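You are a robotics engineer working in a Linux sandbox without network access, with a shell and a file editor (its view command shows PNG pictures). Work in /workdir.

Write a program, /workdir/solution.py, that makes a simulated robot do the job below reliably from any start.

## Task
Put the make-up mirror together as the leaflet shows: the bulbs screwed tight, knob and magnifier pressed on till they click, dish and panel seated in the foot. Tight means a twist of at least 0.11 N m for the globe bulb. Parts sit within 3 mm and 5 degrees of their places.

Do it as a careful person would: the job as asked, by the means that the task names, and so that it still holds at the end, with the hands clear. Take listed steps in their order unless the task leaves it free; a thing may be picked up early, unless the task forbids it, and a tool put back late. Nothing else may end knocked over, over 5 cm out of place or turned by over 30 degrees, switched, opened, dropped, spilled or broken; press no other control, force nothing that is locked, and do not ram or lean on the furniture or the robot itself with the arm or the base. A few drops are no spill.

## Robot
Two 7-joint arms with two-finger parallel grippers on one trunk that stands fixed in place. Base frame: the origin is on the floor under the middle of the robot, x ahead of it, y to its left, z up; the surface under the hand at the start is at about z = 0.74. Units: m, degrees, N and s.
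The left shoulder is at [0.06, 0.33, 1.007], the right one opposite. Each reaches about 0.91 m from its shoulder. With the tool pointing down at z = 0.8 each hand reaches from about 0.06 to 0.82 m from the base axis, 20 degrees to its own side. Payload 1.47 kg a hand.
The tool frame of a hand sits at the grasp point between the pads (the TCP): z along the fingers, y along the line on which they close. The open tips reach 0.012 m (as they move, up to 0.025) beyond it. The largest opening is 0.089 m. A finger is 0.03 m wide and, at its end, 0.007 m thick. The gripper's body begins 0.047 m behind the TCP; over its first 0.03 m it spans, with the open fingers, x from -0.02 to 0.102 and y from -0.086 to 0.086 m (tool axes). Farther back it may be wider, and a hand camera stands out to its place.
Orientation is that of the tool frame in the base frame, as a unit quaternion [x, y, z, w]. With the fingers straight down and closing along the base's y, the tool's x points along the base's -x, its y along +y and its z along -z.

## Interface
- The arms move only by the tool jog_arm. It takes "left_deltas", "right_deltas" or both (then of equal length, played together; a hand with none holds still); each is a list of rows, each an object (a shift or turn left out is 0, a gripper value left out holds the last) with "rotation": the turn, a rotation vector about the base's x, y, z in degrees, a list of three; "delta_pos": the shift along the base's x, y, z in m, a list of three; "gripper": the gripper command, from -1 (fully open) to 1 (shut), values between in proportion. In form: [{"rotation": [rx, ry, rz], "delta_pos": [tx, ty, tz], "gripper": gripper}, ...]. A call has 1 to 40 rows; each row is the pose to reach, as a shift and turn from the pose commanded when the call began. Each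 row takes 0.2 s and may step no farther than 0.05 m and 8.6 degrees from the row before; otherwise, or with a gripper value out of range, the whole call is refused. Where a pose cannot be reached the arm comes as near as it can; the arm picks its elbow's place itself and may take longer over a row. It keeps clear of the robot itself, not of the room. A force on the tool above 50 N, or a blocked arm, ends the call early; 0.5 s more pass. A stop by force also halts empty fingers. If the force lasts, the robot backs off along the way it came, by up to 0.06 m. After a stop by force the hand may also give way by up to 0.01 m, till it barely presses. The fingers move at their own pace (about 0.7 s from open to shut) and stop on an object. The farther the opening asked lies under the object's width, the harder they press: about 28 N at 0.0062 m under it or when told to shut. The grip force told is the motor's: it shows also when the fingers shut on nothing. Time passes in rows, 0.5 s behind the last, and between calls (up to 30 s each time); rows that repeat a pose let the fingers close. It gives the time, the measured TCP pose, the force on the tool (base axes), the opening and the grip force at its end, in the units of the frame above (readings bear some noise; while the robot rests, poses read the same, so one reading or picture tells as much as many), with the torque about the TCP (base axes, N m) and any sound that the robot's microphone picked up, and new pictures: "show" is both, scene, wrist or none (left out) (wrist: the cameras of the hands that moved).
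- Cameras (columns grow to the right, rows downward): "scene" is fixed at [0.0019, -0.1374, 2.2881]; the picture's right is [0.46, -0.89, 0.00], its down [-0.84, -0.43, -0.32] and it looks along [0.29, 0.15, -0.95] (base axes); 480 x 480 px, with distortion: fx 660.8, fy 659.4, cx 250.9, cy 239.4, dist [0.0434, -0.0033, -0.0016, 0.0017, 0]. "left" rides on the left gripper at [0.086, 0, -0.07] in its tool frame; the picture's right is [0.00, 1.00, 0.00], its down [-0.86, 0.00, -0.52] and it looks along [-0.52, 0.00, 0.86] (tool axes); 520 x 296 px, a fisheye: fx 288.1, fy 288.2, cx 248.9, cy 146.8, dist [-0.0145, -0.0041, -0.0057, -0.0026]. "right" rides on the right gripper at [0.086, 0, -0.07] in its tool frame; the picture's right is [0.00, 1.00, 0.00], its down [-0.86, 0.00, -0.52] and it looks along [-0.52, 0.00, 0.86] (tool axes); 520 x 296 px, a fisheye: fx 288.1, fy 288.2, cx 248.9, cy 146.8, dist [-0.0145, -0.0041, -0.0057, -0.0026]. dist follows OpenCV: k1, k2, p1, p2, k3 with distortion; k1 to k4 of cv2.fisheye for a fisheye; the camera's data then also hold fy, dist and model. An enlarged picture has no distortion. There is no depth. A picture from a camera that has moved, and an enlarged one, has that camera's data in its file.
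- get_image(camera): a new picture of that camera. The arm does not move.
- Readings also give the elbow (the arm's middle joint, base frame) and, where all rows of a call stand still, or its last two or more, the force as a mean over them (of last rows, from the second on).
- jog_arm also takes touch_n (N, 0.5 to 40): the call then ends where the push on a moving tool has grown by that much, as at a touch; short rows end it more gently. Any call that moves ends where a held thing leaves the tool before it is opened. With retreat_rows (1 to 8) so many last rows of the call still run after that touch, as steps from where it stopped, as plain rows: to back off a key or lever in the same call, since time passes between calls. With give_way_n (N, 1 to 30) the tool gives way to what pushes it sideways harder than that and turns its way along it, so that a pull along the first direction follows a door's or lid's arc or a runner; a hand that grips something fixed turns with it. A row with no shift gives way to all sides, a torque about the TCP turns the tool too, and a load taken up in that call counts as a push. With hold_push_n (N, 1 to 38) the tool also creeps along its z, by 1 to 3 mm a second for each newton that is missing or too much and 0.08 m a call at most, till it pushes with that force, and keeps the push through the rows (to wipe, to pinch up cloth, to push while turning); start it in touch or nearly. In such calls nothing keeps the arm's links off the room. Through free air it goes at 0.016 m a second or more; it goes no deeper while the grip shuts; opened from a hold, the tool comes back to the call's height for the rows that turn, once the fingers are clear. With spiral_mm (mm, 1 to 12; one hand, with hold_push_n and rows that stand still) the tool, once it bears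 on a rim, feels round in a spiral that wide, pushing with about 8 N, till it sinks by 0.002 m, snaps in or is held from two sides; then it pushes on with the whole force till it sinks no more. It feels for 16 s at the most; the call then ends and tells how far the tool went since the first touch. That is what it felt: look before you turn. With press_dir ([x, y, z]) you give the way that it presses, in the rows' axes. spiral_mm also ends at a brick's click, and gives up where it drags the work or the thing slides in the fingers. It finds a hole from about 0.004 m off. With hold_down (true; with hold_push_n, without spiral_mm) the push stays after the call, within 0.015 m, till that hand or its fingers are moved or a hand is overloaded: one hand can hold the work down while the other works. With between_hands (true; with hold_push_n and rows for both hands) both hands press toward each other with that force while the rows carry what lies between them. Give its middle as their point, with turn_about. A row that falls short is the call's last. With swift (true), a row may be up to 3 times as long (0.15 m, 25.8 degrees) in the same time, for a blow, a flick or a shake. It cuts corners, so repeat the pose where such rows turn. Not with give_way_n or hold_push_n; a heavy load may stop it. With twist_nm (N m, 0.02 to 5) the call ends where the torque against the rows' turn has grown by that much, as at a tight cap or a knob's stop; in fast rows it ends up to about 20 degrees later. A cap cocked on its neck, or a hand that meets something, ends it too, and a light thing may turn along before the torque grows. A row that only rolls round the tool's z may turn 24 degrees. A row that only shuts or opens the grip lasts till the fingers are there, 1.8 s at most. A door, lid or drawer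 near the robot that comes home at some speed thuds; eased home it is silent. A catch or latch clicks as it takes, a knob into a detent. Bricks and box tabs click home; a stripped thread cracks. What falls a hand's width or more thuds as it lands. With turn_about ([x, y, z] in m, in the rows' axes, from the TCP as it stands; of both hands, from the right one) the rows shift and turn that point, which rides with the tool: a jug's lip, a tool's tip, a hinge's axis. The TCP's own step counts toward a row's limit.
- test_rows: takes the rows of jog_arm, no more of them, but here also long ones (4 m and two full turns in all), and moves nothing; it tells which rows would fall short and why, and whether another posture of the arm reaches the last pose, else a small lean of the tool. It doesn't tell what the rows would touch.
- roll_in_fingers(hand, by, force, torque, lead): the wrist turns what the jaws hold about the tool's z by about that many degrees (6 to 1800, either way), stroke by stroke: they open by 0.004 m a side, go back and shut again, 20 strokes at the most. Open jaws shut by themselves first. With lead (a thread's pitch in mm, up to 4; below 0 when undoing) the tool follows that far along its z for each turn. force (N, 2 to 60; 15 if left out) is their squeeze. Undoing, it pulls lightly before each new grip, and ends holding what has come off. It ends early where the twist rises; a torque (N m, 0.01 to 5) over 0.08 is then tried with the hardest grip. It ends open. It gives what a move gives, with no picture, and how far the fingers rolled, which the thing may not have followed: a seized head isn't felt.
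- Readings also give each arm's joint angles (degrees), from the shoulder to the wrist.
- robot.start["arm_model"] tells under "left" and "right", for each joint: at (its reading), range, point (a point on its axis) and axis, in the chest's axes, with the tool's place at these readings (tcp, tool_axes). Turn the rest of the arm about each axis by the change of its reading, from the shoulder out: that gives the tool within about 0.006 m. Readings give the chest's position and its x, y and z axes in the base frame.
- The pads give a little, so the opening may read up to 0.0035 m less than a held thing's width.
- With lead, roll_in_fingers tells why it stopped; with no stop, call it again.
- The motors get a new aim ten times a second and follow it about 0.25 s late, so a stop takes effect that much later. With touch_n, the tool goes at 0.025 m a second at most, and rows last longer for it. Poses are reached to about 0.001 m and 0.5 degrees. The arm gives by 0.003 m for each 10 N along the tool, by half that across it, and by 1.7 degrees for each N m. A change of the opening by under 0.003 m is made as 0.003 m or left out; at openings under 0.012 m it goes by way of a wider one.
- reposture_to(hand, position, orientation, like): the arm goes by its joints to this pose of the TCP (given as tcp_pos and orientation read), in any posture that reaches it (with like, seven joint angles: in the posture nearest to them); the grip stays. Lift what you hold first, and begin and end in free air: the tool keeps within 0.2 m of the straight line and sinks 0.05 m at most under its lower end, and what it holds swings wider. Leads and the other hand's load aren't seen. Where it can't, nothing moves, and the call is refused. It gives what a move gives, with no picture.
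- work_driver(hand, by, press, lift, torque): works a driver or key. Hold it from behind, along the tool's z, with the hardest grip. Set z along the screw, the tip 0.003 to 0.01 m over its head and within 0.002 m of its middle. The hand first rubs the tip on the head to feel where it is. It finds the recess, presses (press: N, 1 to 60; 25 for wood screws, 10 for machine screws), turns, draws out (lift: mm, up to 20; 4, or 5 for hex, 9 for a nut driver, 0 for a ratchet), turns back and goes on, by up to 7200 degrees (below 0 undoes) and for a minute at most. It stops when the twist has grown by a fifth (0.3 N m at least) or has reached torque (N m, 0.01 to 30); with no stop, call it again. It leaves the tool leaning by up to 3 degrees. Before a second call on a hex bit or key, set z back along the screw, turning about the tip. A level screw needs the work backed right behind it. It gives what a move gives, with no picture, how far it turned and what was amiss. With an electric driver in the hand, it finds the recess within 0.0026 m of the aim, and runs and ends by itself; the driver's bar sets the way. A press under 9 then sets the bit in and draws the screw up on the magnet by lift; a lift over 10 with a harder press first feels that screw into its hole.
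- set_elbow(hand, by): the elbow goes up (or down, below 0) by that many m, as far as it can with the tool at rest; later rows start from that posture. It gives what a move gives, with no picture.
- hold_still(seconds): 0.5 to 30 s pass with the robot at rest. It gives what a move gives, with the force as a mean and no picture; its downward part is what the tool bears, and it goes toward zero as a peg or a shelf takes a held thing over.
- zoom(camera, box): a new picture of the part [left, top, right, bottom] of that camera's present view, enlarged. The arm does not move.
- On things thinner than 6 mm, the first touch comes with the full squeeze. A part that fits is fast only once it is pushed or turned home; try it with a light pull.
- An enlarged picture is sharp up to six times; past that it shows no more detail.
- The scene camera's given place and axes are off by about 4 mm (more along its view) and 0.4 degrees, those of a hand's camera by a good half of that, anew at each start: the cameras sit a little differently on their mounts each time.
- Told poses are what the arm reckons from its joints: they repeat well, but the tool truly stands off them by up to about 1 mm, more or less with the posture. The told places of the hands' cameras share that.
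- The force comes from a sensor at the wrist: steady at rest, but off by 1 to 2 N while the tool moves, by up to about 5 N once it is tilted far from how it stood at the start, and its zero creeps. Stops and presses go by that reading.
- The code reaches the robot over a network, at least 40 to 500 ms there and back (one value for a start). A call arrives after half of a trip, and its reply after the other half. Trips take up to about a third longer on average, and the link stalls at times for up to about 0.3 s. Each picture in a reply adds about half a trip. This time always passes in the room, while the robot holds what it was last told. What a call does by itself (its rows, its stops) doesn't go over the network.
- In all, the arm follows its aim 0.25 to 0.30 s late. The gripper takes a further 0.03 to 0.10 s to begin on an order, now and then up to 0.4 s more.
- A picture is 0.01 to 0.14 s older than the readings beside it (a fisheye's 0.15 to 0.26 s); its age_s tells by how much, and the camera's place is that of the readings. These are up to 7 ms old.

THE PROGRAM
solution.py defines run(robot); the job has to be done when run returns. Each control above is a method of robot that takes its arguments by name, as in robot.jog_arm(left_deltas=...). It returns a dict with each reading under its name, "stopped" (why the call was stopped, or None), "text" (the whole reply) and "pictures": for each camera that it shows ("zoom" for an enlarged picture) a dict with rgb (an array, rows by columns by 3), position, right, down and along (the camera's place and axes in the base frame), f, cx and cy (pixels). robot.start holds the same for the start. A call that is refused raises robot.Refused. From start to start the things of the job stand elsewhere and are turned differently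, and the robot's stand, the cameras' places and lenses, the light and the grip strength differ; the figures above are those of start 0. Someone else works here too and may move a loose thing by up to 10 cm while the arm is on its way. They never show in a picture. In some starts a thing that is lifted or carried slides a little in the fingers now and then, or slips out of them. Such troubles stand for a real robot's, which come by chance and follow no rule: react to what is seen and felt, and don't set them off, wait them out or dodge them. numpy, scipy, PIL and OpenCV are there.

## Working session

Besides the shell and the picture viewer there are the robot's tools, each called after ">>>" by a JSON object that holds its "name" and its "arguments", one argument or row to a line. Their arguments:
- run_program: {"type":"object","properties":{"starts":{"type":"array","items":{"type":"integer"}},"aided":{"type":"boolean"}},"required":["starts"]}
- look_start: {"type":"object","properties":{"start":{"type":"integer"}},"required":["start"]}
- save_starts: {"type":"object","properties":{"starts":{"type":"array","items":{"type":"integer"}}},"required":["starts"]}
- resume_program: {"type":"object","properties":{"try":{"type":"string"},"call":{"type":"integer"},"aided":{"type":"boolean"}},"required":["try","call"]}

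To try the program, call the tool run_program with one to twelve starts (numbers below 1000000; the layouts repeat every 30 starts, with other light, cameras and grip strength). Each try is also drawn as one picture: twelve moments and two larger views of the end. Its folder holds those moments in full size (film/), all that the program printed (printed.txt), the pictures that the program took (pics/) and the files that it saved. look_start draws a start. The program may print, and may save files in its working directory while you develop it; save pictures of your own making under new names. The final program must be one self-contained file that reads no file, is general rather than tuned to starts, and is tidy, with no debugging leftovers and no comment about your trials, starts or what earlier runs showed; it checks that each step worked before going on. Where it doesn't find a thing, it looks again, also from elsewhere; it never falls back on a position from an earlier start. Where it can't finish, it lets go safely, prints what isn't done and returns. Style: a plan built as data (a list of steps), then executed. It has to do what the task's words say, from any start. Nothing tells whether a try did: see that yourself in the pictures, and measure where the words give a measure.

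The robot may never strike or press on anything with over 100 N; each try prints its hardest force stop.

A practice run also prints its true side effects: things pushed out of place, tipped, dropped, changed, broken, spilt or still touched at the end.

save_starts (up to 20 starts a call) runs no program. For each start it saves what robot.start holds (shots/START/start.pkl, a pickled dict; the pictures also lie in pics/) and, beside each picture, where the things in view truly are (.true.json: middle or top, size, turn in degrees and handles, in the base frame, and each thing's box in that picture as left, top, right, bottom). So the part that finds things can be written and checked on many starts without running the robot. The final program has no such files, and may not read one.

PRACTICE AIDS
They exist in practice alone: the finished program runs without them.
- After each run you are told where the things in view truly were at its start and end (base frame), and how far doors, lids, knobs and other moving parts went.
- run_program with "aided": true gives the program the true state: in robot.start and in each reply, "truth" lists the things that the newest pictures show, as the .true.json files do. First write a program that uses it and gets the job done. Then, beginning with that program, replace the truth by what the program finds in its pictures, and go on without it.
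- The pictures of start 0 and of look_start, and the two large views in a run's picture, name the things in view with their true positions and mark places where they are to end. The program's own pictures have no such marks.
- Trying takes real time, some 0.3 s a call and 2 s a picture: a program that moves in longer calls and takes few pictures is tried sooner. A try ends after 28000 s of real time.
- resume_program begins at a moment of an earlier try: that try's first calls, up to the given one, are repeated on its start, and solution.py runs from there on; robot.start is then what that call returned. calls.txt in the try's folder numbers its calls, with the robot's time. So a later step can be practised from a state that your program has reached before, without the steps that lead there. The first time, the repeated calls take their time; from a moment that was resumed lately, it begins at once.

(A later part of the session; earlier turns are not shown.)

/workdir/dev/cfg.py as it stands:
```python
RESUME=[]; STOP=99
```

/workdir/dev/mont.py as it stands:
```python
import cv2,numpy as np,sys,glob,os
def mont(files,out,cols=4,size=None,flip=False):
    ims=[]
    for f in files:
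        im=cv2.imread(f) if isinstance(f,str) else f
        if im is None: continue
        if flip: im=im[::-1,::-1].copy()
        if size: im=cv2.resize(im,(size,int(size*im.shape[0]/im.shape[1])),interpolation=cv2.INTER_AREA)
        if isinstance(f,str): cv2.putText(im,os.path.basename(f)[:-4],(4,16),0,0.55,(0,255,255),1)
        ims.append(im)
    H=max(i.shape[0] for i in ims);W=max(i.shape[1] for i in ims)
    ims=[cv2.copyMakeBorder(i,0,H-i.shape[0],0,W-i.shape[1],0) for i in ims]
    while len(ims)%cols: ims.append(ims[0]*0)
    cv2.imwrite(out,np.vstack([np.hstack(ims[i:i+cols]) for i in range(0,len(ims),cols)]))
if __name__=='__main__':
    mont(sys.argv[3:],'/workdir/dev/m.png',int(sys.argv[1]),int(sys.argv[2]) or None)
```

>>> {"name": "run_program", "arguments": {
  "starts": [1,2,3,4,5,6]
}}

```text
start 1: the program ran to its end; ended at 1482 s after 913 calls; force stops 0; side effects: none; picture: runs/027_start1/film.png
truly, at the start (base frame, m): mirror foot middle [0.459, 0.134, 0.762], turned 82.0 degrees; mirror panel middle [0.381, 0.404, 0.782], turned -76.0 degrees; pink ring dish middle [0.549, -0.167, 0.756], turned 111.0 degrees; globe bulb middle [0.383, -0.066, 0.771], turned 98.0 degrees; globe bulb middle [0.445, -0.058, 0.771], turned 98.0 degrees; globe bulb middle [0.506, -0.05, 0.771], turned 98.0 degrees; globe bulb middle [0.485, -0.204, 0.76], turned 96.0 degrees; globe bulb middle [0.55, -0.27, 0.756], turned -100.0 degrees; globe bulb middle [0.371, -0.216, 0.758], turned 85.0 degrees; dimmer knob middle [0.384, -0.194, 0.752], turned 97.0 degrees; round magnifier middle [0.483, -0.301, 0.747], turned 172.0 degrees; blue parts tray middle [0.454, -0.129, 0.749], turned -82.0 degrees; mirror leaflet middle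 [0.791, 0.174, 0.873], turned -93.0 degrees; foam mirror rest middle [0.395, 0.408, 0.755], turned -76.0 degrees
truly, at the end (base frame, m): mirror foot middle [0.566, 0.147, 0.762], turned -89.0 degrees; mirror panel middle [0.576, 0.147, 0.882], turned -89.0 degrees; pink ring dish middle [0.536, 0.182, 0.78], turned 91.0 degrees; globe bulb middle [0.556, 0.233, 0.896], turned 91.0 degrees; globe bulb middle [0.557, 0.061, 0.976], turned 91.0 degrees; globe bulb middle [0.556, 0.233, 0.976], turned 91.0 degrees; globe bulb middle [0.558, 0.061, 0.896], turned 91.0 degrees; globe bulb middle [0.558, 0.061, 0.816], turned 91.0 degrees; globe bulb middle [0.556, 0.233, 0.816], turned 91.0 degrees; dimmer knob middle [0.536, 0.111, 0.785], turned 127.0 degrees; round magnifier middle [0.563, 0.121, 0.826], turned -89.0 degrees; foam mirror rest middle [0.395, 0.408, 0.755], turned -76.0 degrees; blue parts tray middle [0.454, -0.129, 0.749], turned -83.0 degrees
stand the foot facing the robot: the foot is not where it was
screw in bulb 6: the bulb's thread does not take
The mirror is put together.

start 2: the program ran to its end; ended at 662 s after 401 calls; force stops 0; side effects: none; picture: runs/027_start2/film.png
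truly, at the start (base frame, m): mirror foot middle [0.415, 0.155, 0.762], turned 173.0 degrees; mirror panel middle [0.425, 0.371, 0.782], turned -92.0 degrees; pink ring dish middle [0.543, -0.112, 0.752], turned 103.0 degrees; globe bulb middle [0.325, -0.035, 0.771], turned 87.0 degrees; globe bulb middle [0.387, -0.038, 0.771], turned 87.0 degrees; globe bulb middle [0.449, -0.042, 0.771], turned 87.0 degrees; globe bulb middle [0.357, -0.171, 0.76], turned -80.0 degrees; globe bulb middle [0.334, -0.273, 0.756], turned 136.0 degrees; globe bulb middle [0.383, -0.096, 0.771], turned -109.0 degrees; dimmer knob middle [0.302, -0.162, 0.752], turned 87.0 degrees; round magnifier middle [0.446, -0.17, 0.751], turned 87.0 degrees; blue parts tray middle [0.383, -0.11, 0.749], turned -93.0 degrees; mirror leaflet middle [0.715, 0.177, 0.873], turned -96.0 degrees; foam mirror rest middle [0.439, 0.37, 0.755], turned -92.0 degrees
truly, at the end (base frame, m): mirror foot middle [0.507, 0.136, 0.762], turned -90.0 degrees; mirror panel middle [0.425, 0.371, 0.782], turned -92.0 degrees; pink ring dish middle [0.477, 0.172, 0.78], turned -89.0 degrees; globe bulb middle [0.325, -0.035, 0.771], turned 87.0 degrees; globe bulb middle [0.387, -0.038, 0.771], turned 87.0 degrees; globe bulb middle [0.449, -0.042, 0.771], turned 87.0 degrees; globe bulb middle [0.377, -0.169, 0.761], turned 5.0 degrees; globe bulb middle [0.334, -0.273, 0.756], turned 136.0 degrees; globe bulb middle [0.383, -0.096, 0.771], turned -109.0 degrees; dimmer knob middle [0.477, 0.1, 0.785], turned 117.0 degrees; round magnifier middle [0.446, -0.17, 0.751], turned 87.0 degrees; blue parts tray middle [0.383, -0.11, 0.749], turned -93.0 degrees
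seat the dish: the dish does not sit in its place
seat the dish: not found: dish
seat the dish: not found: dish
seat the dish: not found: dish
seat the dish: not found: dish
seat the dish: not found: dish
seat the dish: not found: dish
seat the dish: not found: dish
Not done: seat the dish; seat the panel; steady the mirror; screw in bulb 1; screw in bulb 2; screw in bulb 3; screw in bulb 4; screw in bulb 5; screw in bulb 6; put the magnifier on its peg; press the magnifier till it clicks

start 3: the program ran to its end; ended at 793 s after 453 calls; force stops 0; side effects: vm bulb4 is still touched; picture: runs/027_start3/film.png
truly, at the start (base frame, m): mirror foot middle [0.46, 0.117, 0.762], turned -131.0 degrees; mirror panel middle [0.535, 0.366, 0.782], turned -87.0 degrees; pink ring dish middle [0.606, -0.258, 0.752], turned -158.0 degrees; globe bulb middle [0.436, -0.053, 0.771], turned 90.0 degrees; globe bulb middle [0.498, -0.053, 0.771], turned 90.0 degrees; globe bulb middle [0.56, -0.053, 0.771], turned 90.0 degrees; globe bulb middle [0.637, -0.18, 0.756], turned 96.0 degrees; globe bulb middle [0.568, -0.154, 0.76], turned 158.0 degrees; globe bulb middle [0.47, -0.184, 0.76], turned -8.0 degrees; dimmer knob middle [0.42, -0.181, 0.752], turned 90.0 degrees; round magnifier middle [0.48, -0.296, 0.747], turned 15.0 degrees; blue parts tray middle [0.498, -0.125, 0.749], turned -90.0 degrees; mirror leaflet middle [0.82, 0.099, 0.873], turned -98.0 degrees
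truly, at the end (base frame, m): mirror foot middle [0.563, 0.13, 0.762], turned -89.0 degrees; mirror panel middle [0.574, 0.13, 0.882], turned -89.0 degrees; pink ring dish middle [0.532, 0.165, 0.78], turned -89.0 degrees; globe bulb middle [0.553, 0.216, 0.896], turned 91.0 degrees; globe bulb middle [0.555, 0.044, 0.976], turned 91.0 degrees; globe bulb middle [0.553, 0.216, 0.976], turned 91.0 degrees; globe bulb middle [0.637, -0.18, 0.756], turned 96.0 degrees; globe bulb middle [0.329, -0.253, 1.057], turned 87.0 degrees; globe bulb middle [0.474, -0.164, 0.761], turned 71.0 degrees; dimmer knob middle [0.534, 0.094, 0.785], turned 121.0 degrees; round magnifier middle [0.48, -0.296, 0.747], turned 15.0 degrees; blue parts tray middle [0.496, -0.125, 0.749], turned -90.0 degrees; foam mirror rest middle [0.549, 0.366, 0.755], turned -87.0 degrees
screw in bulb 4: the right hand has no room
screw in bulb 4: the right hand has no room
screw in bulb 4: the right hand has no room
screw in bulb 4: the right hand has no room
screw in bulb 4: the right hand has no room
screw in bulb 4: the right hand has no room
screw in bulb 4: the right hand has no room
screw in bulb 4: the right hand has no room
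Not done: screw in bulb 4; screw in bulb 5; screw in bulb 6; put the magnifier on its peg; press the magnifier till it clicks

start 4: the program ran to its end; ended at 1431 s after 875 calls; force stops 0; side effects: none; picture: runs/027_start4/film.png
truly, at the start (base frame, m): mirror foot middle [0.463, 0.131, 0.762], turned -73.0 degrees; mirror panel middle [0.424, 0.408, 0.782], turned -108.0 degrees; pink ring dish middle [0.573, -0.257, 0.752], turned 58.0 degrees; globe bulb middle [0.386, -0.053, 0.771], turned 90.0 degrees; globe bulb middle [0.448, -0.053, 0.771], turned 90.0 degrees; globe bulb middle [0.51, -0.053, 0.771], turned 90.0 degrees; globe bulb middle [0.619, -0.069, 0.754], turned -33.0 degrees; globe bulb middle [0.417, -0.171, 0.761], turned -92.0 degrees; globe bulb middle [0.424, -0.319, 0.757], turned 69.0 degrees; dimmer knob middle [0.37, -0.181, 0.752], turned 90.0 degrees; round magnifier middle [0.514, -0.181, 0.751], turned 90.0 degrees; blue parts tray middle [0.448, -0.125, 0.749], turned -90.0 degrees; mirror leaflet middle [0.764, 0.072, 0.873], turned -80.0 degrees; foam mirror rest middle [0.437, 0.403, 0.755], turned -108.0 degrees
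truly, at the end (base frame, m): mirror foot middle [0.567, 0.143, 0.762], turned -88.0 degrees; mirror panel middle [0.577, 0.144, 0.882], turned -88.0 degrees; pink ring dish middle [0.536, 0.177, 0.78], turned 93.0 degrees; globe bulb middle [0.554, 0.229, 0.976], turned 92.0 degrees; globe bulb middle [0.561, 0.057, 0.976], turned 92.0 degrees; globe bulb middle [0.554, 0.229, 0.896], turned 92.0 degrees; globe bulb middle [0.561, 0.057, 0.896], turned 92.0 degrees; globe bulb middle [0.554, 0.229, 0.816], turned 92.0 degrees; globe bulb middle [0.561, 0.057, 0.816], turned -88.0 degrees; dimmer knob middle [0.539, 0.106, 0.785], turned 91.0 degrees; round magnifier middle [0.565, 0.117, 0.826], turned 92.0 degrees; foam mirror rest middle [0.437, 0.404, 0.755], turned -108.0 degrees; blue parts tray middle [0.448, -0.125, 0.749], turned -90.0 degrees
The mirror is put together.

start 5: the program ran to its end; ended at 58 s after 40 calls; force stops 0; side effects: none; picture: runs/027_start5/film.png
truly, at the start (base frame, m): mirror foot middle [0.482, -0.005, 0.762], turned 20.0 degrees; mirror panel middle [0.502, 0.262, 0.782], turned -73.0 degrees; pink ring dish middle [0.646, -0.195, 0.752], turned -32.0 degrees; globe bulb middle [0.436, -0.153, 0.771], turned 90.0 degrees; globe bulb middle [0.498, -0.153, 0.771], turned 90.0 degrees; globe bulb middle [0.56, -0.153, 0.771], turned 90.0 degrees; globe bulb middle [0.472, -0.251, 0.76], turned -37.0 degrees; globe bulb middle [0.492, -0.376, 0.754], turned -99.0 degrees; globe bulb middle [0.41, -0.383, 0.754], turned -93.0 degrees; dimmer knob middle [0.42, -0.281, 0.752], turned 90.0 degrees; round magnifier middle [0.554, -0.409, 0.747], turned 92.0 degrees; blue parts tray middle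 [0.498, -0.225, 0.749], turned -90.0 degrees; foam mirror rest middle [0.515, 0.266, 0.755], turned -73.0 degrees; mirror leaflet middle [0.834, -0.016, 0.873], turned -103.0 degrees
truly, at the end (base frame, m): mirror foot middle [0.482, -0.005, 0.762], turned 20.0 degrees; mirror panel middle [0.502, 0.262, 0.782], turned -73.0 degrees; pink ring dish middle [0.646, -0.195, 0.752], turned -32.0 degrees; globe bulb middle [0.436, -0.153, 0.771], turned 90.0 degrees; globe bulb middle [0.498, -0.153, 0.771], turned 90.0 degrees; globe bulb middle [0.56, -0.153, 0.771], turned 90.0 degrees; globe bulb middle [0.472, -0.251, 0.76], turned -37.0 degrees; globe bulb middle [0.492, -0.376, 0.754], turned -99.0 degrees; globe bulb middle [0.41, -0.383, 0.754], turned -93.0 degrees; dimmer knob middle [0.42, -0.281, 0.752], turned 90.0 degrees; round magnifier middle [0.554, -0.409, 0.747], turned 92.0 degrees; foam mirror rest middle [0.515, 0.266, 0.755], turned -73.0 degrees; blue parts tray middle [0.498, -0.225, 0.749], turned -90.0 degrees
find the parts: no clear way for the right arm
find the parts: no clear way for the right arm
find the parts: no clear way for the right arm
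find the parts: no clear way for the right arm
find the parts: no clear way for the right arm
find the parts: no clear way for the right arm
find the parts: no clear way for the right arm
find the parts: no clear way for the right arm
Not done: find the parts; stand the foot facing the robot; put the knob on its shaft; press the knob till it clicks; seat the dish; seat the panel; steady the mirror; screw in bulb 1; screw in bulb 2; screw in bulb 3; screw in bulb 4; screw in bulb 5; screw in bulb 6; put the magnifier on its peg; press the magnifier till it clicks

start 6: the program ran to its end; ended at 1610 s after 919 calls; force stops 0; side effects: none; picture: runs/027_start6/film.png
truly, at the start (base frame, m): mirror foot middle [0.464, 0.086, 0.762], turned 30.0 degrees; mirror panel middle [0.432, 0.344, 0.782], turned -103.0 degrees; pink ring dish middle [0.507, -0.222, 0.756], turned 102.0 degrees; globe bulb middle [0.386, -0.103, 0.771], turned 90.0 degrees; globe bulb middle [0.448, -0.103, 0.771], turned 90.0 degrees; globe bulb middle [0.51, -0.103, 0.771], turned 90.0 degrees; globe bulb middle [0.386, -0.16, 0.771], turned 90.0 degrees; globe bulb middle [0.406, -0.328, 0.756], turned -38.0 degrees; globe bulb middle [0.428, -0.238, 0.76], turned 102.0 degrees; dimmer knob middle [0.37, -0.231, 0.752], turned 90.0 degrees; round magnifier middle [0.592, -0.258, 0.747], turned -97.0 degrees; blue parts tray middle [0.448, -0.175, 0.749], turned -90.0 degrees; mirror leaflet middle [0.758, 0.055, 0.873], turned -83.0 degrees; foam mirror rest middle [0.446, 0.341, 0.755], turned -103.0 degrees
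truly, at the end (base frame, m): mirror foot middle [0.573, 0.085, 0.762], turned -89.0 degrees; mirror panel middle [0.584, 0.085, 0.882], turned -89.0 degrees; pink ring dish middle [0.543, 0.12, 0.78], turned 91.0 degrees; globe bulb middle [0.565, -0.001, 0.976], turned 91.0 degrees; globe bulb middle [0.563, 0.171, 0.896], turned 91.0 degrees; globe bulb middle [0.563, 0.171, 0.976], turned 91.0 degrees; globe bulb middle [0.565, -0.001, 0.896], turned 91.0 degrees; globe bulb middle [0.565, -0.001, 0.816], turned -89.0 degrees; globe bulb middle [0.563, 0.171, 0.816], turned -89.0 degrees; dimmer knob middle [0.544, 0.048, 0.785], turned 123.0 degrees; round magnifier middle [0.571, 0.059, 0.826], turned -89.0 degrees; blue parts tray middle [0.447, -0.174, 0.749], turned -90.0 degrees; foam mirror rest middle [0.446, 0.341, 0.755], turned -103.0 degrees
find the parts: the left camera does not see its fingers clearly
screw in bulb 5: the bulb is not where it was
The mirror is put together.
```

```bash
cd /workdir/dev; cat dev.py; cat L.sh; ./L.sh 5 200 | head -60
```

```text
# ======== development harness (not part of the final program)
import pickle as _pk, sys as _sys, types as _ty, time as _tm, os as _os, traceback as _tb
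_LOG = open('log.txt', 'w', buffering=1)
_N = [0, 0.0]; _TR = [None]
def _log(*a): _LOG.write(' '.join(map(str, a)) + '\n')
def _f(v, k=4): return '[' + ' '.join(f'{x:.{k}f}' for x in np.ravel(v)) + ']'
_call0 = Arm.call
def _call(self, control, **k):
    try: r = _call0(self, control, **k)
    except Trouble as e:
        _log('   REFUSED', e, _f(np.degrees(self.q), 0), _f(k.get('like', []), 0), _f(k.get('position', []), 3)); raise
    _TR[0] = r.get('truth', _TR[0])
    _N[0] += 1; _N[1] = r.get('clock', _N[1])
    if control in ('jog_arm', 'reposture_to'):
        ex = [l[:200] for l in r['text'].split('\n') if l and not l.startswith(('left_', 'right_', 'chest', 'clock', 'stops so')) and 'allow a turn' not in l and 'as much as was asked' not in l] + ['STOP'] * bool(r['stopped'])
        o = {a: (round(b, 3) if isinstance(b, float) else b) for a, b in k.items() if a not in ('hand', 'position', 'orientation', 'like', 'left_deltas', 'right_deltas', 'press_dir')}
        _log(f'   .{_N[0]} {_N[1]:.0f}s {self.side[0]} {control[:3]}', _f(self.pose.p), f'w{self.opening:.4f} F', _f(self.force, 1), f'Tz{self.torque @ self.pose.z:.2f}', _f(np.degrees(self.q), 0) if control[0] == 'r' else f'j7 {np.degrees(self.q[6]):.0f}', o or '', *ex)
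    return r
Arm.call = _call
def _overlay(name, views, thing):
    for i, v in enumerate(views):
        im = (255 * (v.rgb[..., ::-1] / 255) ** .7).astype(np.uint8).copy()
        P, T = thing.kind.outline(v, thing.pose); body = thing.kind.body; P = thing.pose(P); P = P[v.shows(P, [b.moved(thing.pose) for b in body])]
        for p in v.pixels(P): cv2.circle(im, (int(p[0] * 16), int(p[1] * 16)), 14, (0, 255, 0), -1, cv2.LINE_AA, 4)
        cv2.imwrite(f'v{_N[0]:04d}_{name}_{thing.name}{i}.jpg', im)
_fit0 = fit; _last = []
def fit(outline, guess, views, *a, **k):
    f = _fit0(outline, guess, views, *a, **k); _last.append((f, views)); del _last[:-20]; return f
def _wrap(name):
    f0 = getattr(Job, name)
    def f(self, arm, thing, *a, **k):
        before = thing.pose; del _last[:]; ok = 'FAIL'
        try:
            r = f0(self, arm, thing, *a, **k); ok = ''; return r
        finally:
            d = (arm.pose.R.T if thing.carrier is arm else np.eye(3))
            _log(f'  {name} {ok} #{_N[0]} {thing.name}', _f(thing.pose.p), 'd', _f(1000 * d @ (thing.pose.p - before.p), 1), 'rot', _f(d @ before.turn_to(thing.pose), 1) if thing.kind.period else _f(thing.pose.z, 2), 'm', _f([x[0].match for x in _last[:6]], 2), 'seen', _f([x[0].seen for x in _last[:1]], 2))
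            if _last:
                _overlay(name + ok, _last[-1][1], thing)
                _pk.dump(dict(before=(before.p, before.R), after=(thing.pose.p, thing.pose.R), held=thing.carrier is arm, truth=_TR[0], views=[dict(png=cv2.imencode('.png', v.picture['rgb'])[1], pic={k: x for k, x in v.picture.items() if k != 'rgb'}, tool=(v.tool.p, v.tool.R), opening=v.opening, lens=(arm.lens.p, arm.lens.R), wood=v.wood) for v in _last[-1][1]]), open(f'p{_N[0]:04d}_{name}_{thing.name}.pkl', 'wb'))
    setattr(Job, name, f)
_wrap('look'); _wrap('measure'); _wrap('confirm')
_rate0 = Arm.rate
def _rate(self, options, *a, **k):
    t = _tm.time(); options = list(options); r = _rate0(self, options, *a, **k)
    if len(options) > 40 or r[0] > 8: _log(f'  rate {_sys._getframe(1).f_back and _sys._getframe(2).f_code.co_name} {len(options)} options cost {r[0]:.1f} {_tm.time() - t:.1f}s', *([_f(r[1][-1].z, 2), _f(r[1][-1].x, 2)] if r[1] else []))
    return r
Arm.rate = _rate
_stock0 = take_stock
def take_stock(job, arm, view, target):
    t = _tm.time(); m = job.room.missing(); _stock0(job, arm, view, target)
    if m: _log(f'  stock {_tm.time() - t:.0f}s wall {job.room.wall:.3f}', *[f'{x.name} {_f(x.pose.p, 3)} {azimuth_of(x.pose.z if x.kind is BULB else x.pose.x):.0f}' for x in m if not x.lost])
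_t0 = tighten
def tighten(job, bulb, socket):
    _t0(job, bulb, socket); _log(f'  tight after {bulb.turned:.0f}')
def print(*a): _log('!!', *a); _sys.stdout.write(' '.join(map(str, a)) + '\n')
_KINDS = {n: v for n, v in globals().items() if isinstance(v, Kind)}
def _io(robot, name, job=None):
    m = _ty.ModuleType(Job.__module__); m.__dict__.update(globals()); keep = _sys.modules.get(Job.__module__); _sys.modules[Job.__module__] = m
    class P(_pk.Pickler):
        def persistent_id(s, o): return 'robot' if o is robot else next((n for n, v in _KINDS.items() if v is o), None) if isinstance(o, Kind) else None
    class U(_pk.Unpickler):
        def persistent_load(s, i): return robot if i == 'robot' else _KINDS[i]
        def find_class(s, mod, n): return globals()[n] if n in globals() and isinstance(globals()[n], type) and not mod.startswith(('numpy', 'scipy')) else super().find_class(mod, n)
    try:
        if job is None: return U(open(name, 'rb')).load()
        P(open(name, 'wb')).dump(job)
    finally:
        if keep: _sys.modules[Job.__module__] = keep
exec(open('/workdir/dev/cfg.py').read())
_run0, _attempt0, _Job0 = run, attempt, Job
def attempt(job, step):
    i = PLAN.index(step)
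    if RESUME and not RESUME[1] <= i <= (RESUME[2:] or [99])[0] or i > STOP: return True
    _io(job.right.robot, f'state{i}.pkl', (job, _N[0]))
    _log(f'== step {i} {step.name} at call {_N[0]} {_N[1]:.0f}s real {_tm.time() - _T0:.0f}')
    return _attempt0(job, step)
def run(robot):
    global _T0
    _T0 = _tm.time()
    global RESUME
    if RESUME:
        saved = [(r, *_io(robot, f'/workdir/runs/{r[0]}/state{r[1]}.pkl')) for r in RESUME]
        RESUME, job, _N[0] = min(saved, key=lambda s: distance(s[1].right.pose.p, robot.start['right_tcp_pos']) + distance(s[1].left.pose.p, robot.start['left_tcp_pos']))
        def init(self, robot):
            self.__dict__.update(job.__dict__)
            for a in (self.left, self.right): a.read(robot.start)
        Job.__init__ = init
    try: _run0(robot)
    except Exception: _log(_tb.format_exc()); raise
    _log(f'== end {_N[0]} calls {_N[1]:.0f}s real {_tm.time() - _T0:.0f}')
#!/bin/sh
# L.sh start [grep pattern] : log of the newest run of that start without the move lines
d=$(ls -d /workdir/runs/*_start$1 | tail -1); echo $d; grep -v '^   \.' $d/log.txt | cut -c1-${2:-220}
/workdir/runs/027_start5
== step 0 find the parts at call 0 0s real 0
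  stock 5s wall -0.549 panel [0.515 0.266 0.788] -73 leaflet [0.736 -0.040 0.740] -103
!! find the parts: no clear way for the right arm
  stock 1s wall -0.549
!! find the parts: no clear way for the right arm
  stock 1s wall -0.549
!! find the parts: no clear way for the right arm
  stock 2s wall -0.549
!! find the parts: no clear way for the right arm
  stock 2s wall -0.549
!! find the parts: no clear way for the right arm
  stock 1s wall -0.549
!! find the parts: no clear way for the right arm
  stock 1s wall -0.549
!! find the parts: no clear way for the right arm
  stock 1s wall -0.549
!! find the parts: no clear way for the right arm
!! Not done: find the parts; stand the foot facing the robot; put the knob on its shaft; press the knob till it clicks; seat the dish; seat the panel; steady the mirror; screw in bulb 1; screw in bulb
== end 40 calls 57s real 56
```

```bash
cd /workdir/dev && ./L.sh 2 200 | sed -n '/step 4/,$p' | head -70
```

```text
== step 4 seat the dish at call 85 144s real 144
  rate aim_camera 96 options cost 0.3 0.3s [-0.07 0.00 -1.00] [1.00 0.00 -0.07]
  look  #91 dish [0.5433 -0.1108 0.7640] d [-2.0 0.4 -0.0] rot [-0.0 0.0 -0.5] m [0.82 0.80] seen [1.00]
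  rate take 90 options cost 1.1 0.1s [0.00 0.00 -1.00] [0.23 -0.97 0.00]
  look  #96 dish [0.5437 -0.1111 0.7640] d [0.4 -0.3 -0.0] rot [0.0 -0.0 0.4] m [0.80 0.42 0.41 0.80] seen [1.00]
  measure  #103 dish [0.5440 -0.1101 0.8279] d [-0.6 -0.5 1.6] rot [0.1 -1.9 0.1] m [0.63 0.65 0.62 0.60 0.68 0.59] seen [0.91]
  look  #107 foot [0.5101 0.1403 0.7740] d [0.6 -1.4 -0.0] rot [-0.0 -0.0 -0.2] m [0.92 0.92] seen [0.51]
  measure  #108 dish [0.4799 0.1783 0.8267] d [0.5 0.2 0.2] rot [-0.2 0.1 -0.1] m [0.67 0.57 0.67 0.63 0.68 0.56] seen [0.84]
  confirm FAIL #116 dish [0.4803 0.1765 0.7920] d [0.0 0.0 0.0] rot [0.0 0.0 0.0] m [0.40 0.75] seen [0.88]
!! seat the dish: the dish does not sit in its place
  stock 1s wall -0.502
  stock 0s wall -0.502
  stock 1s wall -0.502
  stock 0s wall -0.502
  stock 1s wall -0.502
  stock 1s wall -0.502
  stock 1s wall -0.502
  stock 0s wall -0.502
  stock 1s wall -0.502
  stock 1s wall -0.502
  stock 1s wall -0.502
!! seat the dish: not found: dish
  stock 1s wall -0.502
  stock 0s wall -0.502
  stock 1s wall -0.502
  stock 0s wall -0.502
  stock 1s wall -0.502
  stock 1s wall -0.502
  stock 1s wall -0.502
  stock 0s wall -0.502
  stock 1s wall -0.502
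  stock 1s wall -0.502
  stock 1s wall -0.502
!! seat the dish: not found: dish
  stock 1s wall -0.502
  stock 0s wall -0.502
  stock 1s wall -0.502
  stock 0s wall -0.502
  stock 1s wall -0.502
  stock 1s wall -0.502
  stock 1s wall -0.502
  stock 0s wall -0.502
  stock 1s wall -0.502
  stock 1s wall -0.502
  stock 1s wall -0.502
!! seat the dish: not found: dish
  stock 1s wall -0.502
  stock 0s wall -0.502
  stock 1s wall -0.502
  stock 0s wall -0.502
  stock 1s wall -0.502
  stock 1s wall -0.502
  stock 1s wall -0.502
  stock 0s wall -0.502
  stock 1s wall -0.502
  stock 1s wall -0.502
  stock 1s wall -0.502
!! seat the dish: not found: dish
  stock 1s wall -0.502
  stock 0s wall -0.502
  stock 1s wall -0.502
  stock 0s wall -0.502
  stock 1s wall -0.502
  stock 1s wall -0.502
  stock 1s wall -0.502
  stock 0s wall -0.502
  stock 1s wall -0.502
  stock 1s wall -0.502
  stock 1s wall -0.502
!! seat the dish: not found: dish
```

```bash
cd /workdir/runs/027_start2 && sed -n '/step 4/,$p' log.txt | cut -c1-220 | sed -n 1,45p; ls v01*; cd /workdir/dev; python3 mont.py 3 500 ../runs/027_start2/v0107* ../runs/027_start2/v0108* ../runs/027_start2/v0116*
```

```text
== step 4 seat the dish at call 85 144s real 144
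  rate aim_camera 96 options cost 0.3 0.3s [-0.07 0.00 -1.00] [1.00 0.00 -0.07]
   .86 146s r rep [0.4486 0.0019 0.9652] w0.0000 F [0.0 0.0 -0.1] Tz0.01 [42 9 -2 106 1 67 25] 
   .87 147s r rep [0.4737 -0.0531 0.9812] w0.0000 F [0.4 -0.2 0.4] Tz0.01 [38 7 -5 106 2 70 25] 
   .88 149s r rep [0.5924 -0.1112 0.8960] w0.0000 F [0.2 -0.2 -0.1] Tz0.03 [22 27 -0 92 2 65 21] 
  look  #91 dish [0.5433 -0.1108 0.7640] d [-2.0 0.4 -0.0] rot [-0.0 0.0 -0.5] m [0.82 0.80] seen [1.00]
  rate take 90 options cost 1.1 0.1s [0.00 0.00 -1.00] [0.23 -0.97 0.00]
   .92 154s r rep [0.5430 -0.1109 0.8394] w0.0000 F [0.3 0.0 -0.1] Tz0.01 [26 20 -2 113 1 47 101] 
   .93 155s r jog [0.5434 -0.1108 0.8398] w0.0476 F [0.6 -0.2 0.2] Tz0.01 j7 101 
   .95 161s r jog [0.5437 -0.1106 0.8047] w0.0476 F [0.2 0.4 -0.1] Tz-0.00 j7 101 {'touch_n': 5}
  look  #96 dish [0.5437 -0.1111 0.7640] d [0.4 -0.3 -0.0] rot [0.0 -0.0 0.4] m [0.80 0.42 0.41 0.80] seen [1.00]
   .97 162s r jog [0.5438 -0.1105 0.8049] w0.0476 F [0.4 0.2 -0.2] Tz0.01 j7 101 
   .98 163s r jog [0.5432 -0.1122 0.8048] w0.0476 F [0.3 0.0 -0.1] Tz-0.00 j7 100 
   .99 167s r jog [0.5442 -0.1110 0.7750] w0.0476 F [0.1 -0.3 -0.2] Tz-0.01 j7 100 {'touch_n': 5}
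   .100 168s r jog [0.5441 -0.1110 0.7750] w0.0341 F [0.3 0.0 0.0] Tz-0.00 j7 100 
   .101 170s r jog [0.5434 -0.1110 0.7945] w0.0341 F [-0.4 -0.3 -0.6] Tz0.01 j7 100 
   .102 172s r jog [0.5436 -0.1108 0.8405] w0.0341 F [0.2 -0.1 -0.9] Tz0.00 j7 101 
  measure  #103 dish [0.5440 -0.1101 0.8279] d [-0.6 -0.5 1.6] rot [0.1 -1.9 0.1] m [0.63 0.65 0.62 0.60 0.68 0.59] seen [0.91]
   .104 175s r rep [0.4419 -0.1176 0.9930] w0.0341 F [0.1 -0.1 -0.5] Tz0.01 [24 -8 5 121 1 66 22] 
   .105 177s r rep [0.4803 0.1781 0.8397] w0.0341 F [0.6 0.1 -0.3] Tz-0.01 [49 44 2 76 -0 59 -40] 
  look  #107 foot [0.5101 0.1403 0.7740] d [0.6 -1.4 -0.0] rot [-0.0 -0.0 -0.2] m [0.92 0.92] seen [0.51]
  measure  #108 dish [0.4799 0.1783 0.8267] d [0.5 0.2 0.2] rot [-0.2 0.1 -0.1] m [0.67 0.57 0.67 0.63 0.68 0.56] seen [0.84]
   .109 181s r jog [0.4804 0.1760 0.8145] w0.0341 F [0.5 -0.5 -0.9] Tz-0.01 j7 -39 
   .110 183s r jog [0.4807 0.1762 0.8090] w0.0341 F [0.2 -0.7 -0.2] Tz-0.01 j7 -39 {'touch_n': 4} STOP
   .111 185s r jog [0.4808 0.1760 0.8088] w0.0341 F [0.1 -0.6 -0.3] Tz0.00 j7 -40 {'touch_n': 7} STOP
   .112 203s r jog [0.4773 0.1714 0.8030] w0.0341 F [-3.6 -3.8 5.7] Tz0.23 j7 -40 {'hold_push_n': 9, 'spiral_mm': 4} the right tool went since the first touch: [-0.0034, -0.0045, -0.0007]
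   .113 204s r jog [0.4772 0.1714 0.8029] w0.0429 F [0.4 -0.4 -0.1] Tz0.01 j7 -40 
   .114 206s r jog [0.4811 0.1783 0.8367] w0.0429 F [0.6 -0.3 -0.5] Tz0.00 j7 -40 
  confirm FAIL #116 dish [0.4803 0.1765 0.7920] d [0.0 0.0 0.0] rot [0.0 0.0 0.0] m [0.40 0.75] seen [0.88]
!! seat the dish: the dish does not sit in its place
   .118 213s l rep [0.3296 0.5000 1.0799] w0.0889 F [-0.1 -0.2 0.0] Tz-0.01 [-12 -32 -15 127 -8 85 -24] 
   .120 217s r rep [0.4380 0.1638 1.0671] w0.0429 F [0.4 -0.2 -0.4] Tz0.01 [44 37 3 50 17 96 -114] 
  stock 1s wall -0.502
   .123 223s r rep [0.3295 -0.2501 1.0796] w0.0429 F [0.4 -0.1 -0.3] Tz-0.00 [-3 -40 13 132 8 88 -128] 
   .125 229s l rep [0.3898 0.3468 1.0682] w0.0889 F [0.4 0.5 0.3] Tz-0.01 [1 -16 3 116 -9 96 165] 
  stock 0s wall -0.502
   .128 232s r rep [0.3925 -0.2133 1.0693] w0.0429 F [0.4 -0.3 -0.6] Tz0.01 [-5 -16 13 115 16 93 -155] 
  stock 1s wall -0.502
   .131 237s l rep [0.4636 0.2093 1.0942] w0.0889 F [-0.3 0.2 -0.3] Tz-0.01 [-18 -15 29 110 8 81 169] 
  stock 0s wall -0.502
   .134 240s r rep [0.5386 -0.2172 1.0674] w0.0429 F [0.2 -0.2 -0.2] Tz0.02 [8 16 0 79 10 100 -152] 
  stock 1s wall -0.502
   .137 245s l rep [0.3310 0.4997 1.0795] w0.0889 F [0.0 -0.1 -0.1] Tz-0.01 [-34 -31 2 127 1 84 147] 
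   .139 248s r rep [0.4241 0.0488 1.0702] w0.0429 F [0.7 -0.2 -0.3] Tz0.01 [38 17 3 78 13 93 -141] 
  stock 1s wall -0.502
v0103_measure_dish0.jpg
v0107_look_foot0.jpg
v0108_measure_dish0.jpg
v0116_confirmFAIL_dish0.jpg
```

View /workdir/dev/m.png

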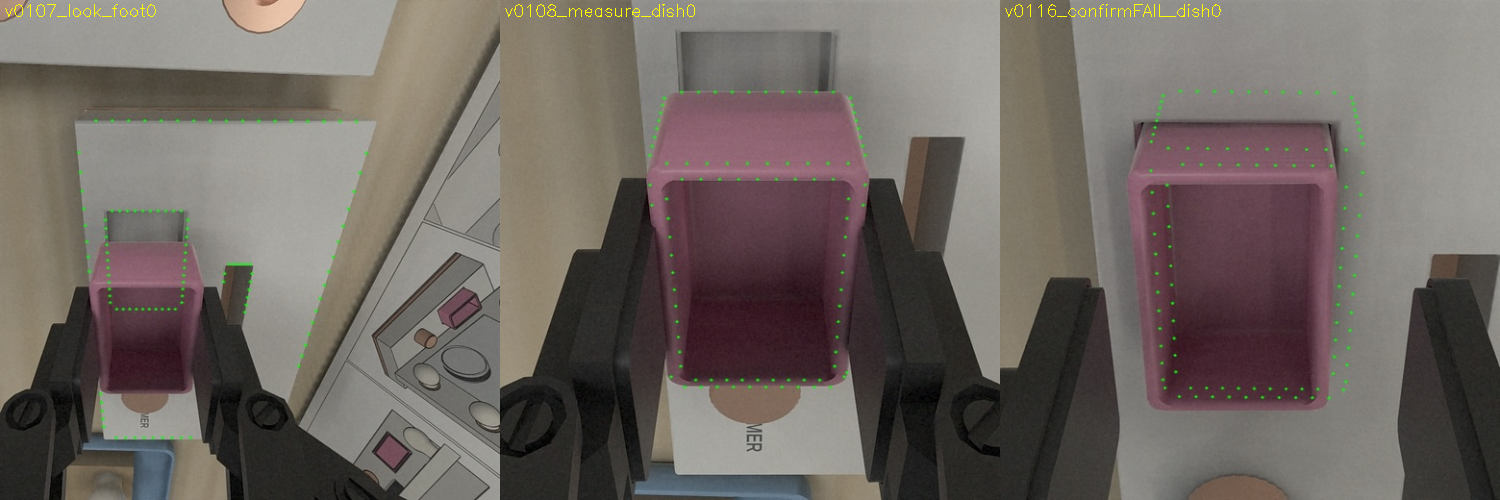

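```bash
cd /workdir/runs/027_start3 && sed -n '/step 10/,$p' log.txt | cut -c1-200 | sed -n 1,60p; echo; head -30 ../027_start5/log.txt | cut -c1-200
```

```text
== step 10 screw in bulb 4 at call 411 742s real 1040
  rate aim_camera 96 options cost 1.2 0.2s [0.43 -0.51 -0.75] [0.90 0.24 0.35]
   .412 744s r rep [0.4935 -0.1031 0.9340] w0.0404 F [0.8 0.1 0.5] Tz-0.02 [46 7 2 126 -63 66 84] 
   .413 746s r rep [0.5532 -0.0767 0.8739] w0.0404 F [0.3 -0.3 0.9] Tz-0.01 [40 24 2 107 -50 62 63] 
  look  #416 bulb [0.6377 -0.1873 0.7565] d [0.1 -0.1 -0.0] rot [-0.10 0.99 0.01] m [0.81 0.19 0.82 0.81 0.82 0.82] seen [1.00]
  look  #417 bulb [0.5775 -0.1443 0.7605] d [1.4 10.9 -0.0] rot [-0.98 0.20 0.02] m [0.69 0.15 0.69 0.81 0.81 0.81] seen [1.00]
  rate take 153 options cost 9.3 0.3s [-0.50 0.23 -0.84] [0.76 -0.35 -0.55]
   .418 749s r rep [0.5667 -0.1239 0.9047] w0.0404 F [0.5 -0.5 -0.1] Tz0.00 [33 27 2 94 -32 76 52] 
   .419 751s r rep [0.5963 -0.1534 0.8429] w0.0404 F [0.4 -0.4 0.0] Tz0.02 [11 50 -1 64 18 94 31] 
   .420 752s r jog [0.5965 -0.1533 0.8431] w0.0473 F [0.1 -0.3 0.2] Tz0.02 j7 31 
   .422 758s r jog [0.5878 -0.1484 0.8099] w0.0473 F [0.4 -0.1 0.8] Tz0.01 j7 30 {'touch_n': 5}
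  look  #423 bulb [0.5774 -0.1444 0.7604] d [-0.1 -0.1 -0.1] rot [-0.98 0.20 0.02] m [0.82 0.82 0.80 0.85 0.84 0.85] seen [1.00]
   .424 759s r jog [0.5875 -0.1497 0.8089] w0.0473 F [0.4 -0.3 0.6] Tz0.01 j7 30 
   .425 760s r jog [0.5882 -0.1479 0.8106] w0.0473 F [0.1 0.0 0.5] Tz0.02 j7 30 
   .426 764s r jog [0.5795 -0.1463 0.7804] w0.0473 F [0.1 -0.1 0.4] Tz0.01 j7 29 {'touch_n': 5}
   .427 765s r jog [0.5800 -0.1463 0.7814] w0.0340 F [0.6 0.1 2.0] Tz0.01 j7 29 
   .428 766s r jog [0.5792 -0.1466 0.8006] w0.0340 F [0.2 -0.1 -0.1] Tz0.02 j7 30 
   .429 768s r jog [0.5970 -0.1523 0.8433] w0.0340 F [0.1 0.0 0.5] Tz0.02 j7 31 
  measure  #430 bulb [0.5932 -0.1507 0.8222] d [-0.8 0.3 0.6] rot [-0.98 0.20 0.01] m [0.82 0.82 0.41 0.25 0.82 0.82] seen [0.93]
  rate stand_up 72 options cost inf 0.0s
!! screw in bulb 4: the right hand has no room
  measure  #432 bulb [0.5931 -0.1506 0.8219] d [-0.1 -0.0 0.2] rot [-0.98 0.20 0.01] m [0.82 0.84 0.49 0.29 0.81 0.84] seen [0.93]
  rate stand_up 72 options cost inf 0.0s
!! screw in bulb 4: the right hand has no room
  measure  #434 bulb [0.5931 -0.1507 0.8219] d [0.0 0.0 -0.0] rot [-0.98 0.20 0.01] m [0.85 0.85 0.47 0.29 0.82 0.85] seen [0.93]
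  rate stand_up 72 options cost inf 0.0s
!! screw in bulb 4: the right hand has no room
  measure  #436 bulb [0.5931 -0.1507 0.8219] d [0.0 -0.0 -0.0] rot [-0.98 0.20 0.01] m [0.85 0.85 0.45 0.29 0.82 0.85] seen [0.93]
  rate stand_up 72 options cost inf 0.0s
!! screw in bulb 4: the right hand has no room
  measure  #438 bulb [0.5931 -0.1507 0.8219] d [-0.0 -0.0 0.0] rot [-0.98 0.20 0.01] m [0.85 0.85 0.48 0.29 0.84 0.85] seen [0.93]
  rate stand_up 72 options cost inf 0.0s
!! screw in bulb 4: the right hand has no room
  measure  #440 bulb [0.5931 -0.1507 0.8219] d [0.0 0.0 -0.0] rot [-0.98 0.20 0.01] m [0.84 0.84 0.42 0.27 0.82 0.84] seen [0.93]
  rate stand_up 72 options cost inf 0.0s
!! screw in bulb 4: the right hand has no room
  measure  #442 bulb [0.5931 -0.1507 0.8219] d [-0.0 0.0 0.0] rot [-0.98 0.20 0.01] m [0.84 0.84 0.46 0.26 0.82 0.84] seen [0.93]
  rate stand_up 72 options cost inf 0.0s
!! screw in bulb 4: the right hand has no room
  measure  #444 bulb [0.5931 -0.1507 0.8219] d [-0.0 -0.0 0.0] rot [-0.98 0.20 0.01] m [0.82 0.82 0.44 0.26 0.82 0.84] seen [0.93]
  rate stand_up 72 options cost inf 0.0s
!! screw in bulb 4: the right hand has no room
  measure  #446 bulb [0.5931 -0.1507 0.8219] d [-0.0 0.0 0.0] rot [-0.98 0.20 0.01] m [0.86 0.86 0.43 0.27 0.84 0.86] seen [0.93]
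  rate lay_down 357 options cost inf 2.1s
   .447 785s r rep [0.3297 -0.2503 1.0794] w0.0336 F [0.6 -0.1 0.3] Tz0.01 [-6 -40 15 132 10 88 50] 
   .449 787s l jog [0.5784 0.1311 1.0056] w0.0180 F [-0.5 0.8 2.2] Tz-0.01 j7 112 
   .450 788s l jog [0.5785 0.1311 1.0047] w0.0428 F [0.0 0.3 0.4] Tz-0.01 j7 112 
   .451 790s l jog [0.5784 0.1310 1.0739] w0.0428 F [0.2 0.5 0.4] Tz0.00 j7 112 
   .452 792s l rep [0.3282 0.5003 1.0796] w0.0428 F [0.0 0.6 0.3] Tz-0.01 [-32 -31 -0 127 -0 84 103] 
!! Not done: screw in bulb 4; screw in bulb 5; screw in bulb 6; put the magnifier on its peg; press the magnifier till it clicks
== end 453 calls 793s real 1119

== step 0 find the parts at call 0 0s real 0
   .1 2s l rep [0.3906 0.3726 1.0680] w0.0888 F [0.1 0.2 0.0] Tz-0.01 [4 -15 -14 114 4 97 -170] 
   .3 6s l jog [0.3905 0.3733 1.0682] w0.0329 F [0.1 0.0 0.2] Tz-0.01 j7 -171 
   .6 9s l jog [0.3906 0.3733 1.0681] w0.0888 F [0.1 0.0 0.1] Tz-0.01 j7 -171 
  stock 5s wall -0.549 panel [0.515 0.266 0.788] -73 leaflet [0.736 -0.040 0.740] -103
!! find the parts: no clear way for the right arm
   .13 19s l rep [0.3906 0.3733 1.0681] w0.0888 F [0.1 0.0 0.1] Tz-0.00 [4 -15 -14 114 4 97 -171] 
  stock 1s wall -0.549
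!! find the parts: no clear way for the right arm
   .17 24s l rep [0.3906 0.3733 1.0681] w0.0888 F [0.1 0.1 0.0] Tz-0.01 [4 -15 -14 114 4 97 -171] 
  stock 1s wall -0.549
!! find the parts: no clear way for the right arm
   .21 30s l rep [0.3906 0.3733 1.0681] w0.0888 F [0.1 0.0 0.0] Tz0.00 [4 -15 -14 114 4 97 -171] 
  stock 2s wall -0.549
!! find the parts: no clear way for the right arm
   .25 36s l rep [0.3906 0.3733 1.0681] w0.0888 F [0.3 -0.1 0.0] Tz-0.01 [4 -15 -14 114 4 97 -171] 
  stock 2s wall -0.549
!! find the parts: no clear way for the right arm
   .29 42s l rep [0.3906 0.3733 1.0681] w0.0888 F [0.1 -0.1 0.1] Tz-0.01 [4 -15 -14 114 4 97 -171] 
  stock 1s wall -0.549
!! find the parts: no clear way for the right arm
   .33 47s l rep [0.3906 0.3733 1.0681] w0.0888 F [0.1 0.1 0.1] Tz-0.00 [4 -15 -14 114 4 97 -171] 
  stock 1s wall -0.549
!! find the parts: no clear way for the right arm
   .37 53s l rep [0.3906 0.3733 1.0681] w0.0888 F [0.1 0.0 0.0] Tz-0.01 [4 -15 -14 114 4 97 -171] 
  stock 1s wall -0.549
!! find the parts: no clear way for the right arm
!! Not done: find the parts; stand the foot facing the robot; put the knob on its shaft; press the knob till it clicks; seat the dish; seat the panel; steady the mirror; screw in bulb 1; screw in bulb
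== end 40 calls 57s real 56
```

```bash
cd /workdir/runs; for s in 1 4 6; do echo == $s; grep -E '^!!|tight after|== step|== end|spiral|REFUSED' 027_start$s/log.txt | cut -c1-200; done; cat ../dev/off.py
```

```text
== 1
== step 0 find the parts at call 0 0s real 0
== step 1 stand the foot facing the robot at call 28 24s real 35
!! stand the foot facing the robot: the foot is not where it was
== step 2 put the knob on its shaft at call 61 102s real 108
   .87 140s r jog [0.5279 0.1198 0.8070] w0.0249 F [-0.3 -0.2 1.8] Tz-0.01 j7 149 {'hold_push_n': 9, 'spiral_mm': 4} the right tool went since the first touch: [-0.0017, -0.0018, -0.0067] stopped in r
== step 3 press the knob till it clicks at call 91 143s real 153
== step 4 seat the dish at call 99 155s real 164
== step 5 seat the panel at call 130 195s real 203
== step 6 steady the mirror at call 169 268s real 275
== step 7 screw in bulb 1 at call 184 296s real 299
  tight after 1075
== step 8 screw in bulb 2 at call 259 435s real 492
  tight after 1068
== step 9 screw in bulb 3 at call 329 568s real 706
  tight after 1067
== step 10 screw in bulb 4 at call 400 703s real 974
   REFUSED reposture_to was refused: it found no way there; nothing moved [45 6 -55 148 82 59 -146] [40 3 -30 144 57 53 22] [0.400 -0.144 0.831]
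  tight after 1058
== step 11 screw in bulb 5 at call 502 880s real 1235
  tight after 1065
== step 12 screw in bulb 6 at call 644 1086s real 1530
   .702 1186s r jog [0.5213 0.0610 0.8161] w0.0327 F [-10.1 -3.1 0.9] Tz0.02 j7 74 {'hold_push_n': 8, 'spiral_mm': 3} the right tool went since the first touch: [0.0054, -0.0004, -0.0008]
   .710 1217s r jog [0.5203 0.0619 0.8196] w0.0327 F [-8.4 2.5 -4.9] Tz-0.02 j7 73 {'hold_push_n': 8, 'spiral_mm': 3} the right tool went since the first touch: [0.0058, -0.0004, 0.0016]
!! screw in bulb 6: the bulb's thread does not take
  tight after 1054
== step 13 put the magnifier on its peg at call 854 1405s real 2001
== step 14 press the magnifier till it clicks at call 888 1452s real 2080
== step 15 take the hands away at call 903 1467s real 2107
!! The mirror is put together.
== end 912 calls 1482s real 2127
== 4
== step 0 find the parts at call 0 0s real 0
== step 1 stand the foot facing the robot at call 34 35s real 46
== step 2 put the knob on its shaft at call 53 74s real 84
== step 3 press the knob till it clicks at call 82 113s real 125
== step 4 seat the dish at call 91 126s real 138
   .117 164s r jog [0.5250 0.1623 0.8040] w0.0340 F [0.5 0.1 0.4] Tz0.00 j7 133 {'hold_push_n': 9, 'spiral_mm': 4} the right tool went since the first touch: [0.0003, -0.0036, -0.006] stopped in row 3
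== step 5 seat the panel at call 121 167s real 182
== step 6 steady the mirror at call 158 237s real 248
== step 7 screw in bulb 1 at call 173 265s real 273
  tight after 1070
== step 8 screw in bulb 2 at call 241 400s real 475
  tight after 1067
== step 9 screw in bulb 3 at call 311 548s real 721
  tight after 1068
== step 10 screw in bulb 4 at call 387 692s real 1007
   REFUSED reposture_to was refused: it found no way there; nothing moved [12 38 -12 109 -90 -43 49] [13 28 0 103 -152 -39 -67] [0.502 -0.126 0.837]
  tight after 1058
== step 11 screw in bulb 5 at call 489 874s real 1297
   REFUSED reposture_to was refused: it found no way there; nothing moved [53 -11 -3 165 -95 48 147] [49 -6 0 154 -74 37 -33] [0.366 -0.101 0.831]
  tight after 1058
== step 12 screw in bulb 6 at call 630 1101s real 1623
  tight after 1048
== step 13 put the magnifier on its peg at call 814 1343s real 1960
   .846 1393s r jog [0.5356 0.1133 0.8232] w0.0512 F [2.2 1.7 -1.5] Tz-0.03 j7 168 {'hold_push_n': 9, 'spiral_mm': 4} the right tool went since the first touch: [0.0073, -0.0035, 0.003] stopped in row
== step 14 press the magnifier till it clicks at call 849 1398s real 2062
== step 15 take the hands away at call 864 1417s real 2092
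!! The mirror is put together.
== end 873 calls 1431s real 2112
== 6
== step 0 find the parts at call 0 0s real 0
!! find the parts: the left camera does not see its fingers clearly
== step 1 stand the foot facing the robot at call 50 59s real 55
== step 2 put the knob on its shaft at call 70 109s real 102
   .97 158s r jog [0.5246 0.0466 0.8080] w0.0248 F [-0.2 -0.2 1.1] Tz-0.00 j7 23 {'hold_push_n': 9, 'spiral_mm': 4} the right tool went since the first touch: [0.0003, -0.0016, -0.0062] stopped in row
== step 3 press the knob till it clicks at call 101 162s real 156
== step 4 seat the dish at call 111 180s real 174
   .139 223s r jog [0.5254 0.1203 0.8034] w0.0341 F [-0.5 -0.1 0.5] Tz0.02 j7 133 {'hold_push_n': 9, 'spiral_mm': 4} the right tool went since the first touch: [0.0001, 0.0009, -0.006] stopped in row 
== step 5 seat the panel at call 143 227s real 216
== step 6 steady the mirror at call 182 303s real 289
== step 7 screw in bulb 1 at call 196 332s real 316
  tight after 1064
== step 8 screw in bulb 2 at call 268 482s real 527
  tight after 1070
== step 9 screw in bulb 3 at call 339 634s real 794
  tight after 1066
== step 10 screw in bulb 4 at call 411 784s real 1064
  tight after 1061
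== step 11 screw in bulb 5 at call 483 936s real 1283
!! screw in bulb 5: the bulb is not where it was
  tight after 1052
== step 12 screw in bulb 6 at call 656 1223s real 1700
   REFUSED reposture_to was refused: it found no way there; nothing moved [35 -9 2 163 -75 56 148] [42 -12 0 161 -78 33 -36] [0.365 -0.149 0.832]
  tight after 1042
== step 13 put the magnifier on its peg at call 849 1505s real 2079
== step 14 press the magnifier till it clicks at call 886 1563s real 2177
== step 15 take the hands away at call 903 1588s real 2217
!! The mirror is put together.
== end 918 calls 1610s real 2244
"""offline access to a saved state:  from off import *; job=load('019_start0',2)"""
import os,sys,glob,time,pickle
os.chdir('/tmp')
exec(''.join(open(f).read() for f in sorted(glob.glob('/workdir/dev/src/*.py')))+open('/workdir/dev/dev.py').read())
del print
np.set_printoptions(precision=4,suppress=True,linewidth=170)
class Rob:
    class Refused(Exception): pass
def load(run,step): return _io(Rob(),f'/workdir/runs/{run}/state{step}.pkl')[0]

def shot(f):
    d=pickle.load(open(f,'rb')); vs=[]
    for v in d['views']:
        class A: pose=Pose(*v['tool']); opening=v['opening']; lens=Pose(*v['lens']); wood=v['wood']
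        vs.append(View(dict(v['pic'],rgb=cv2.imdecode(v['png'],1)),A))
    return vs,Pose(*d['before']),Pose(*d['after']),d
io=_io
```

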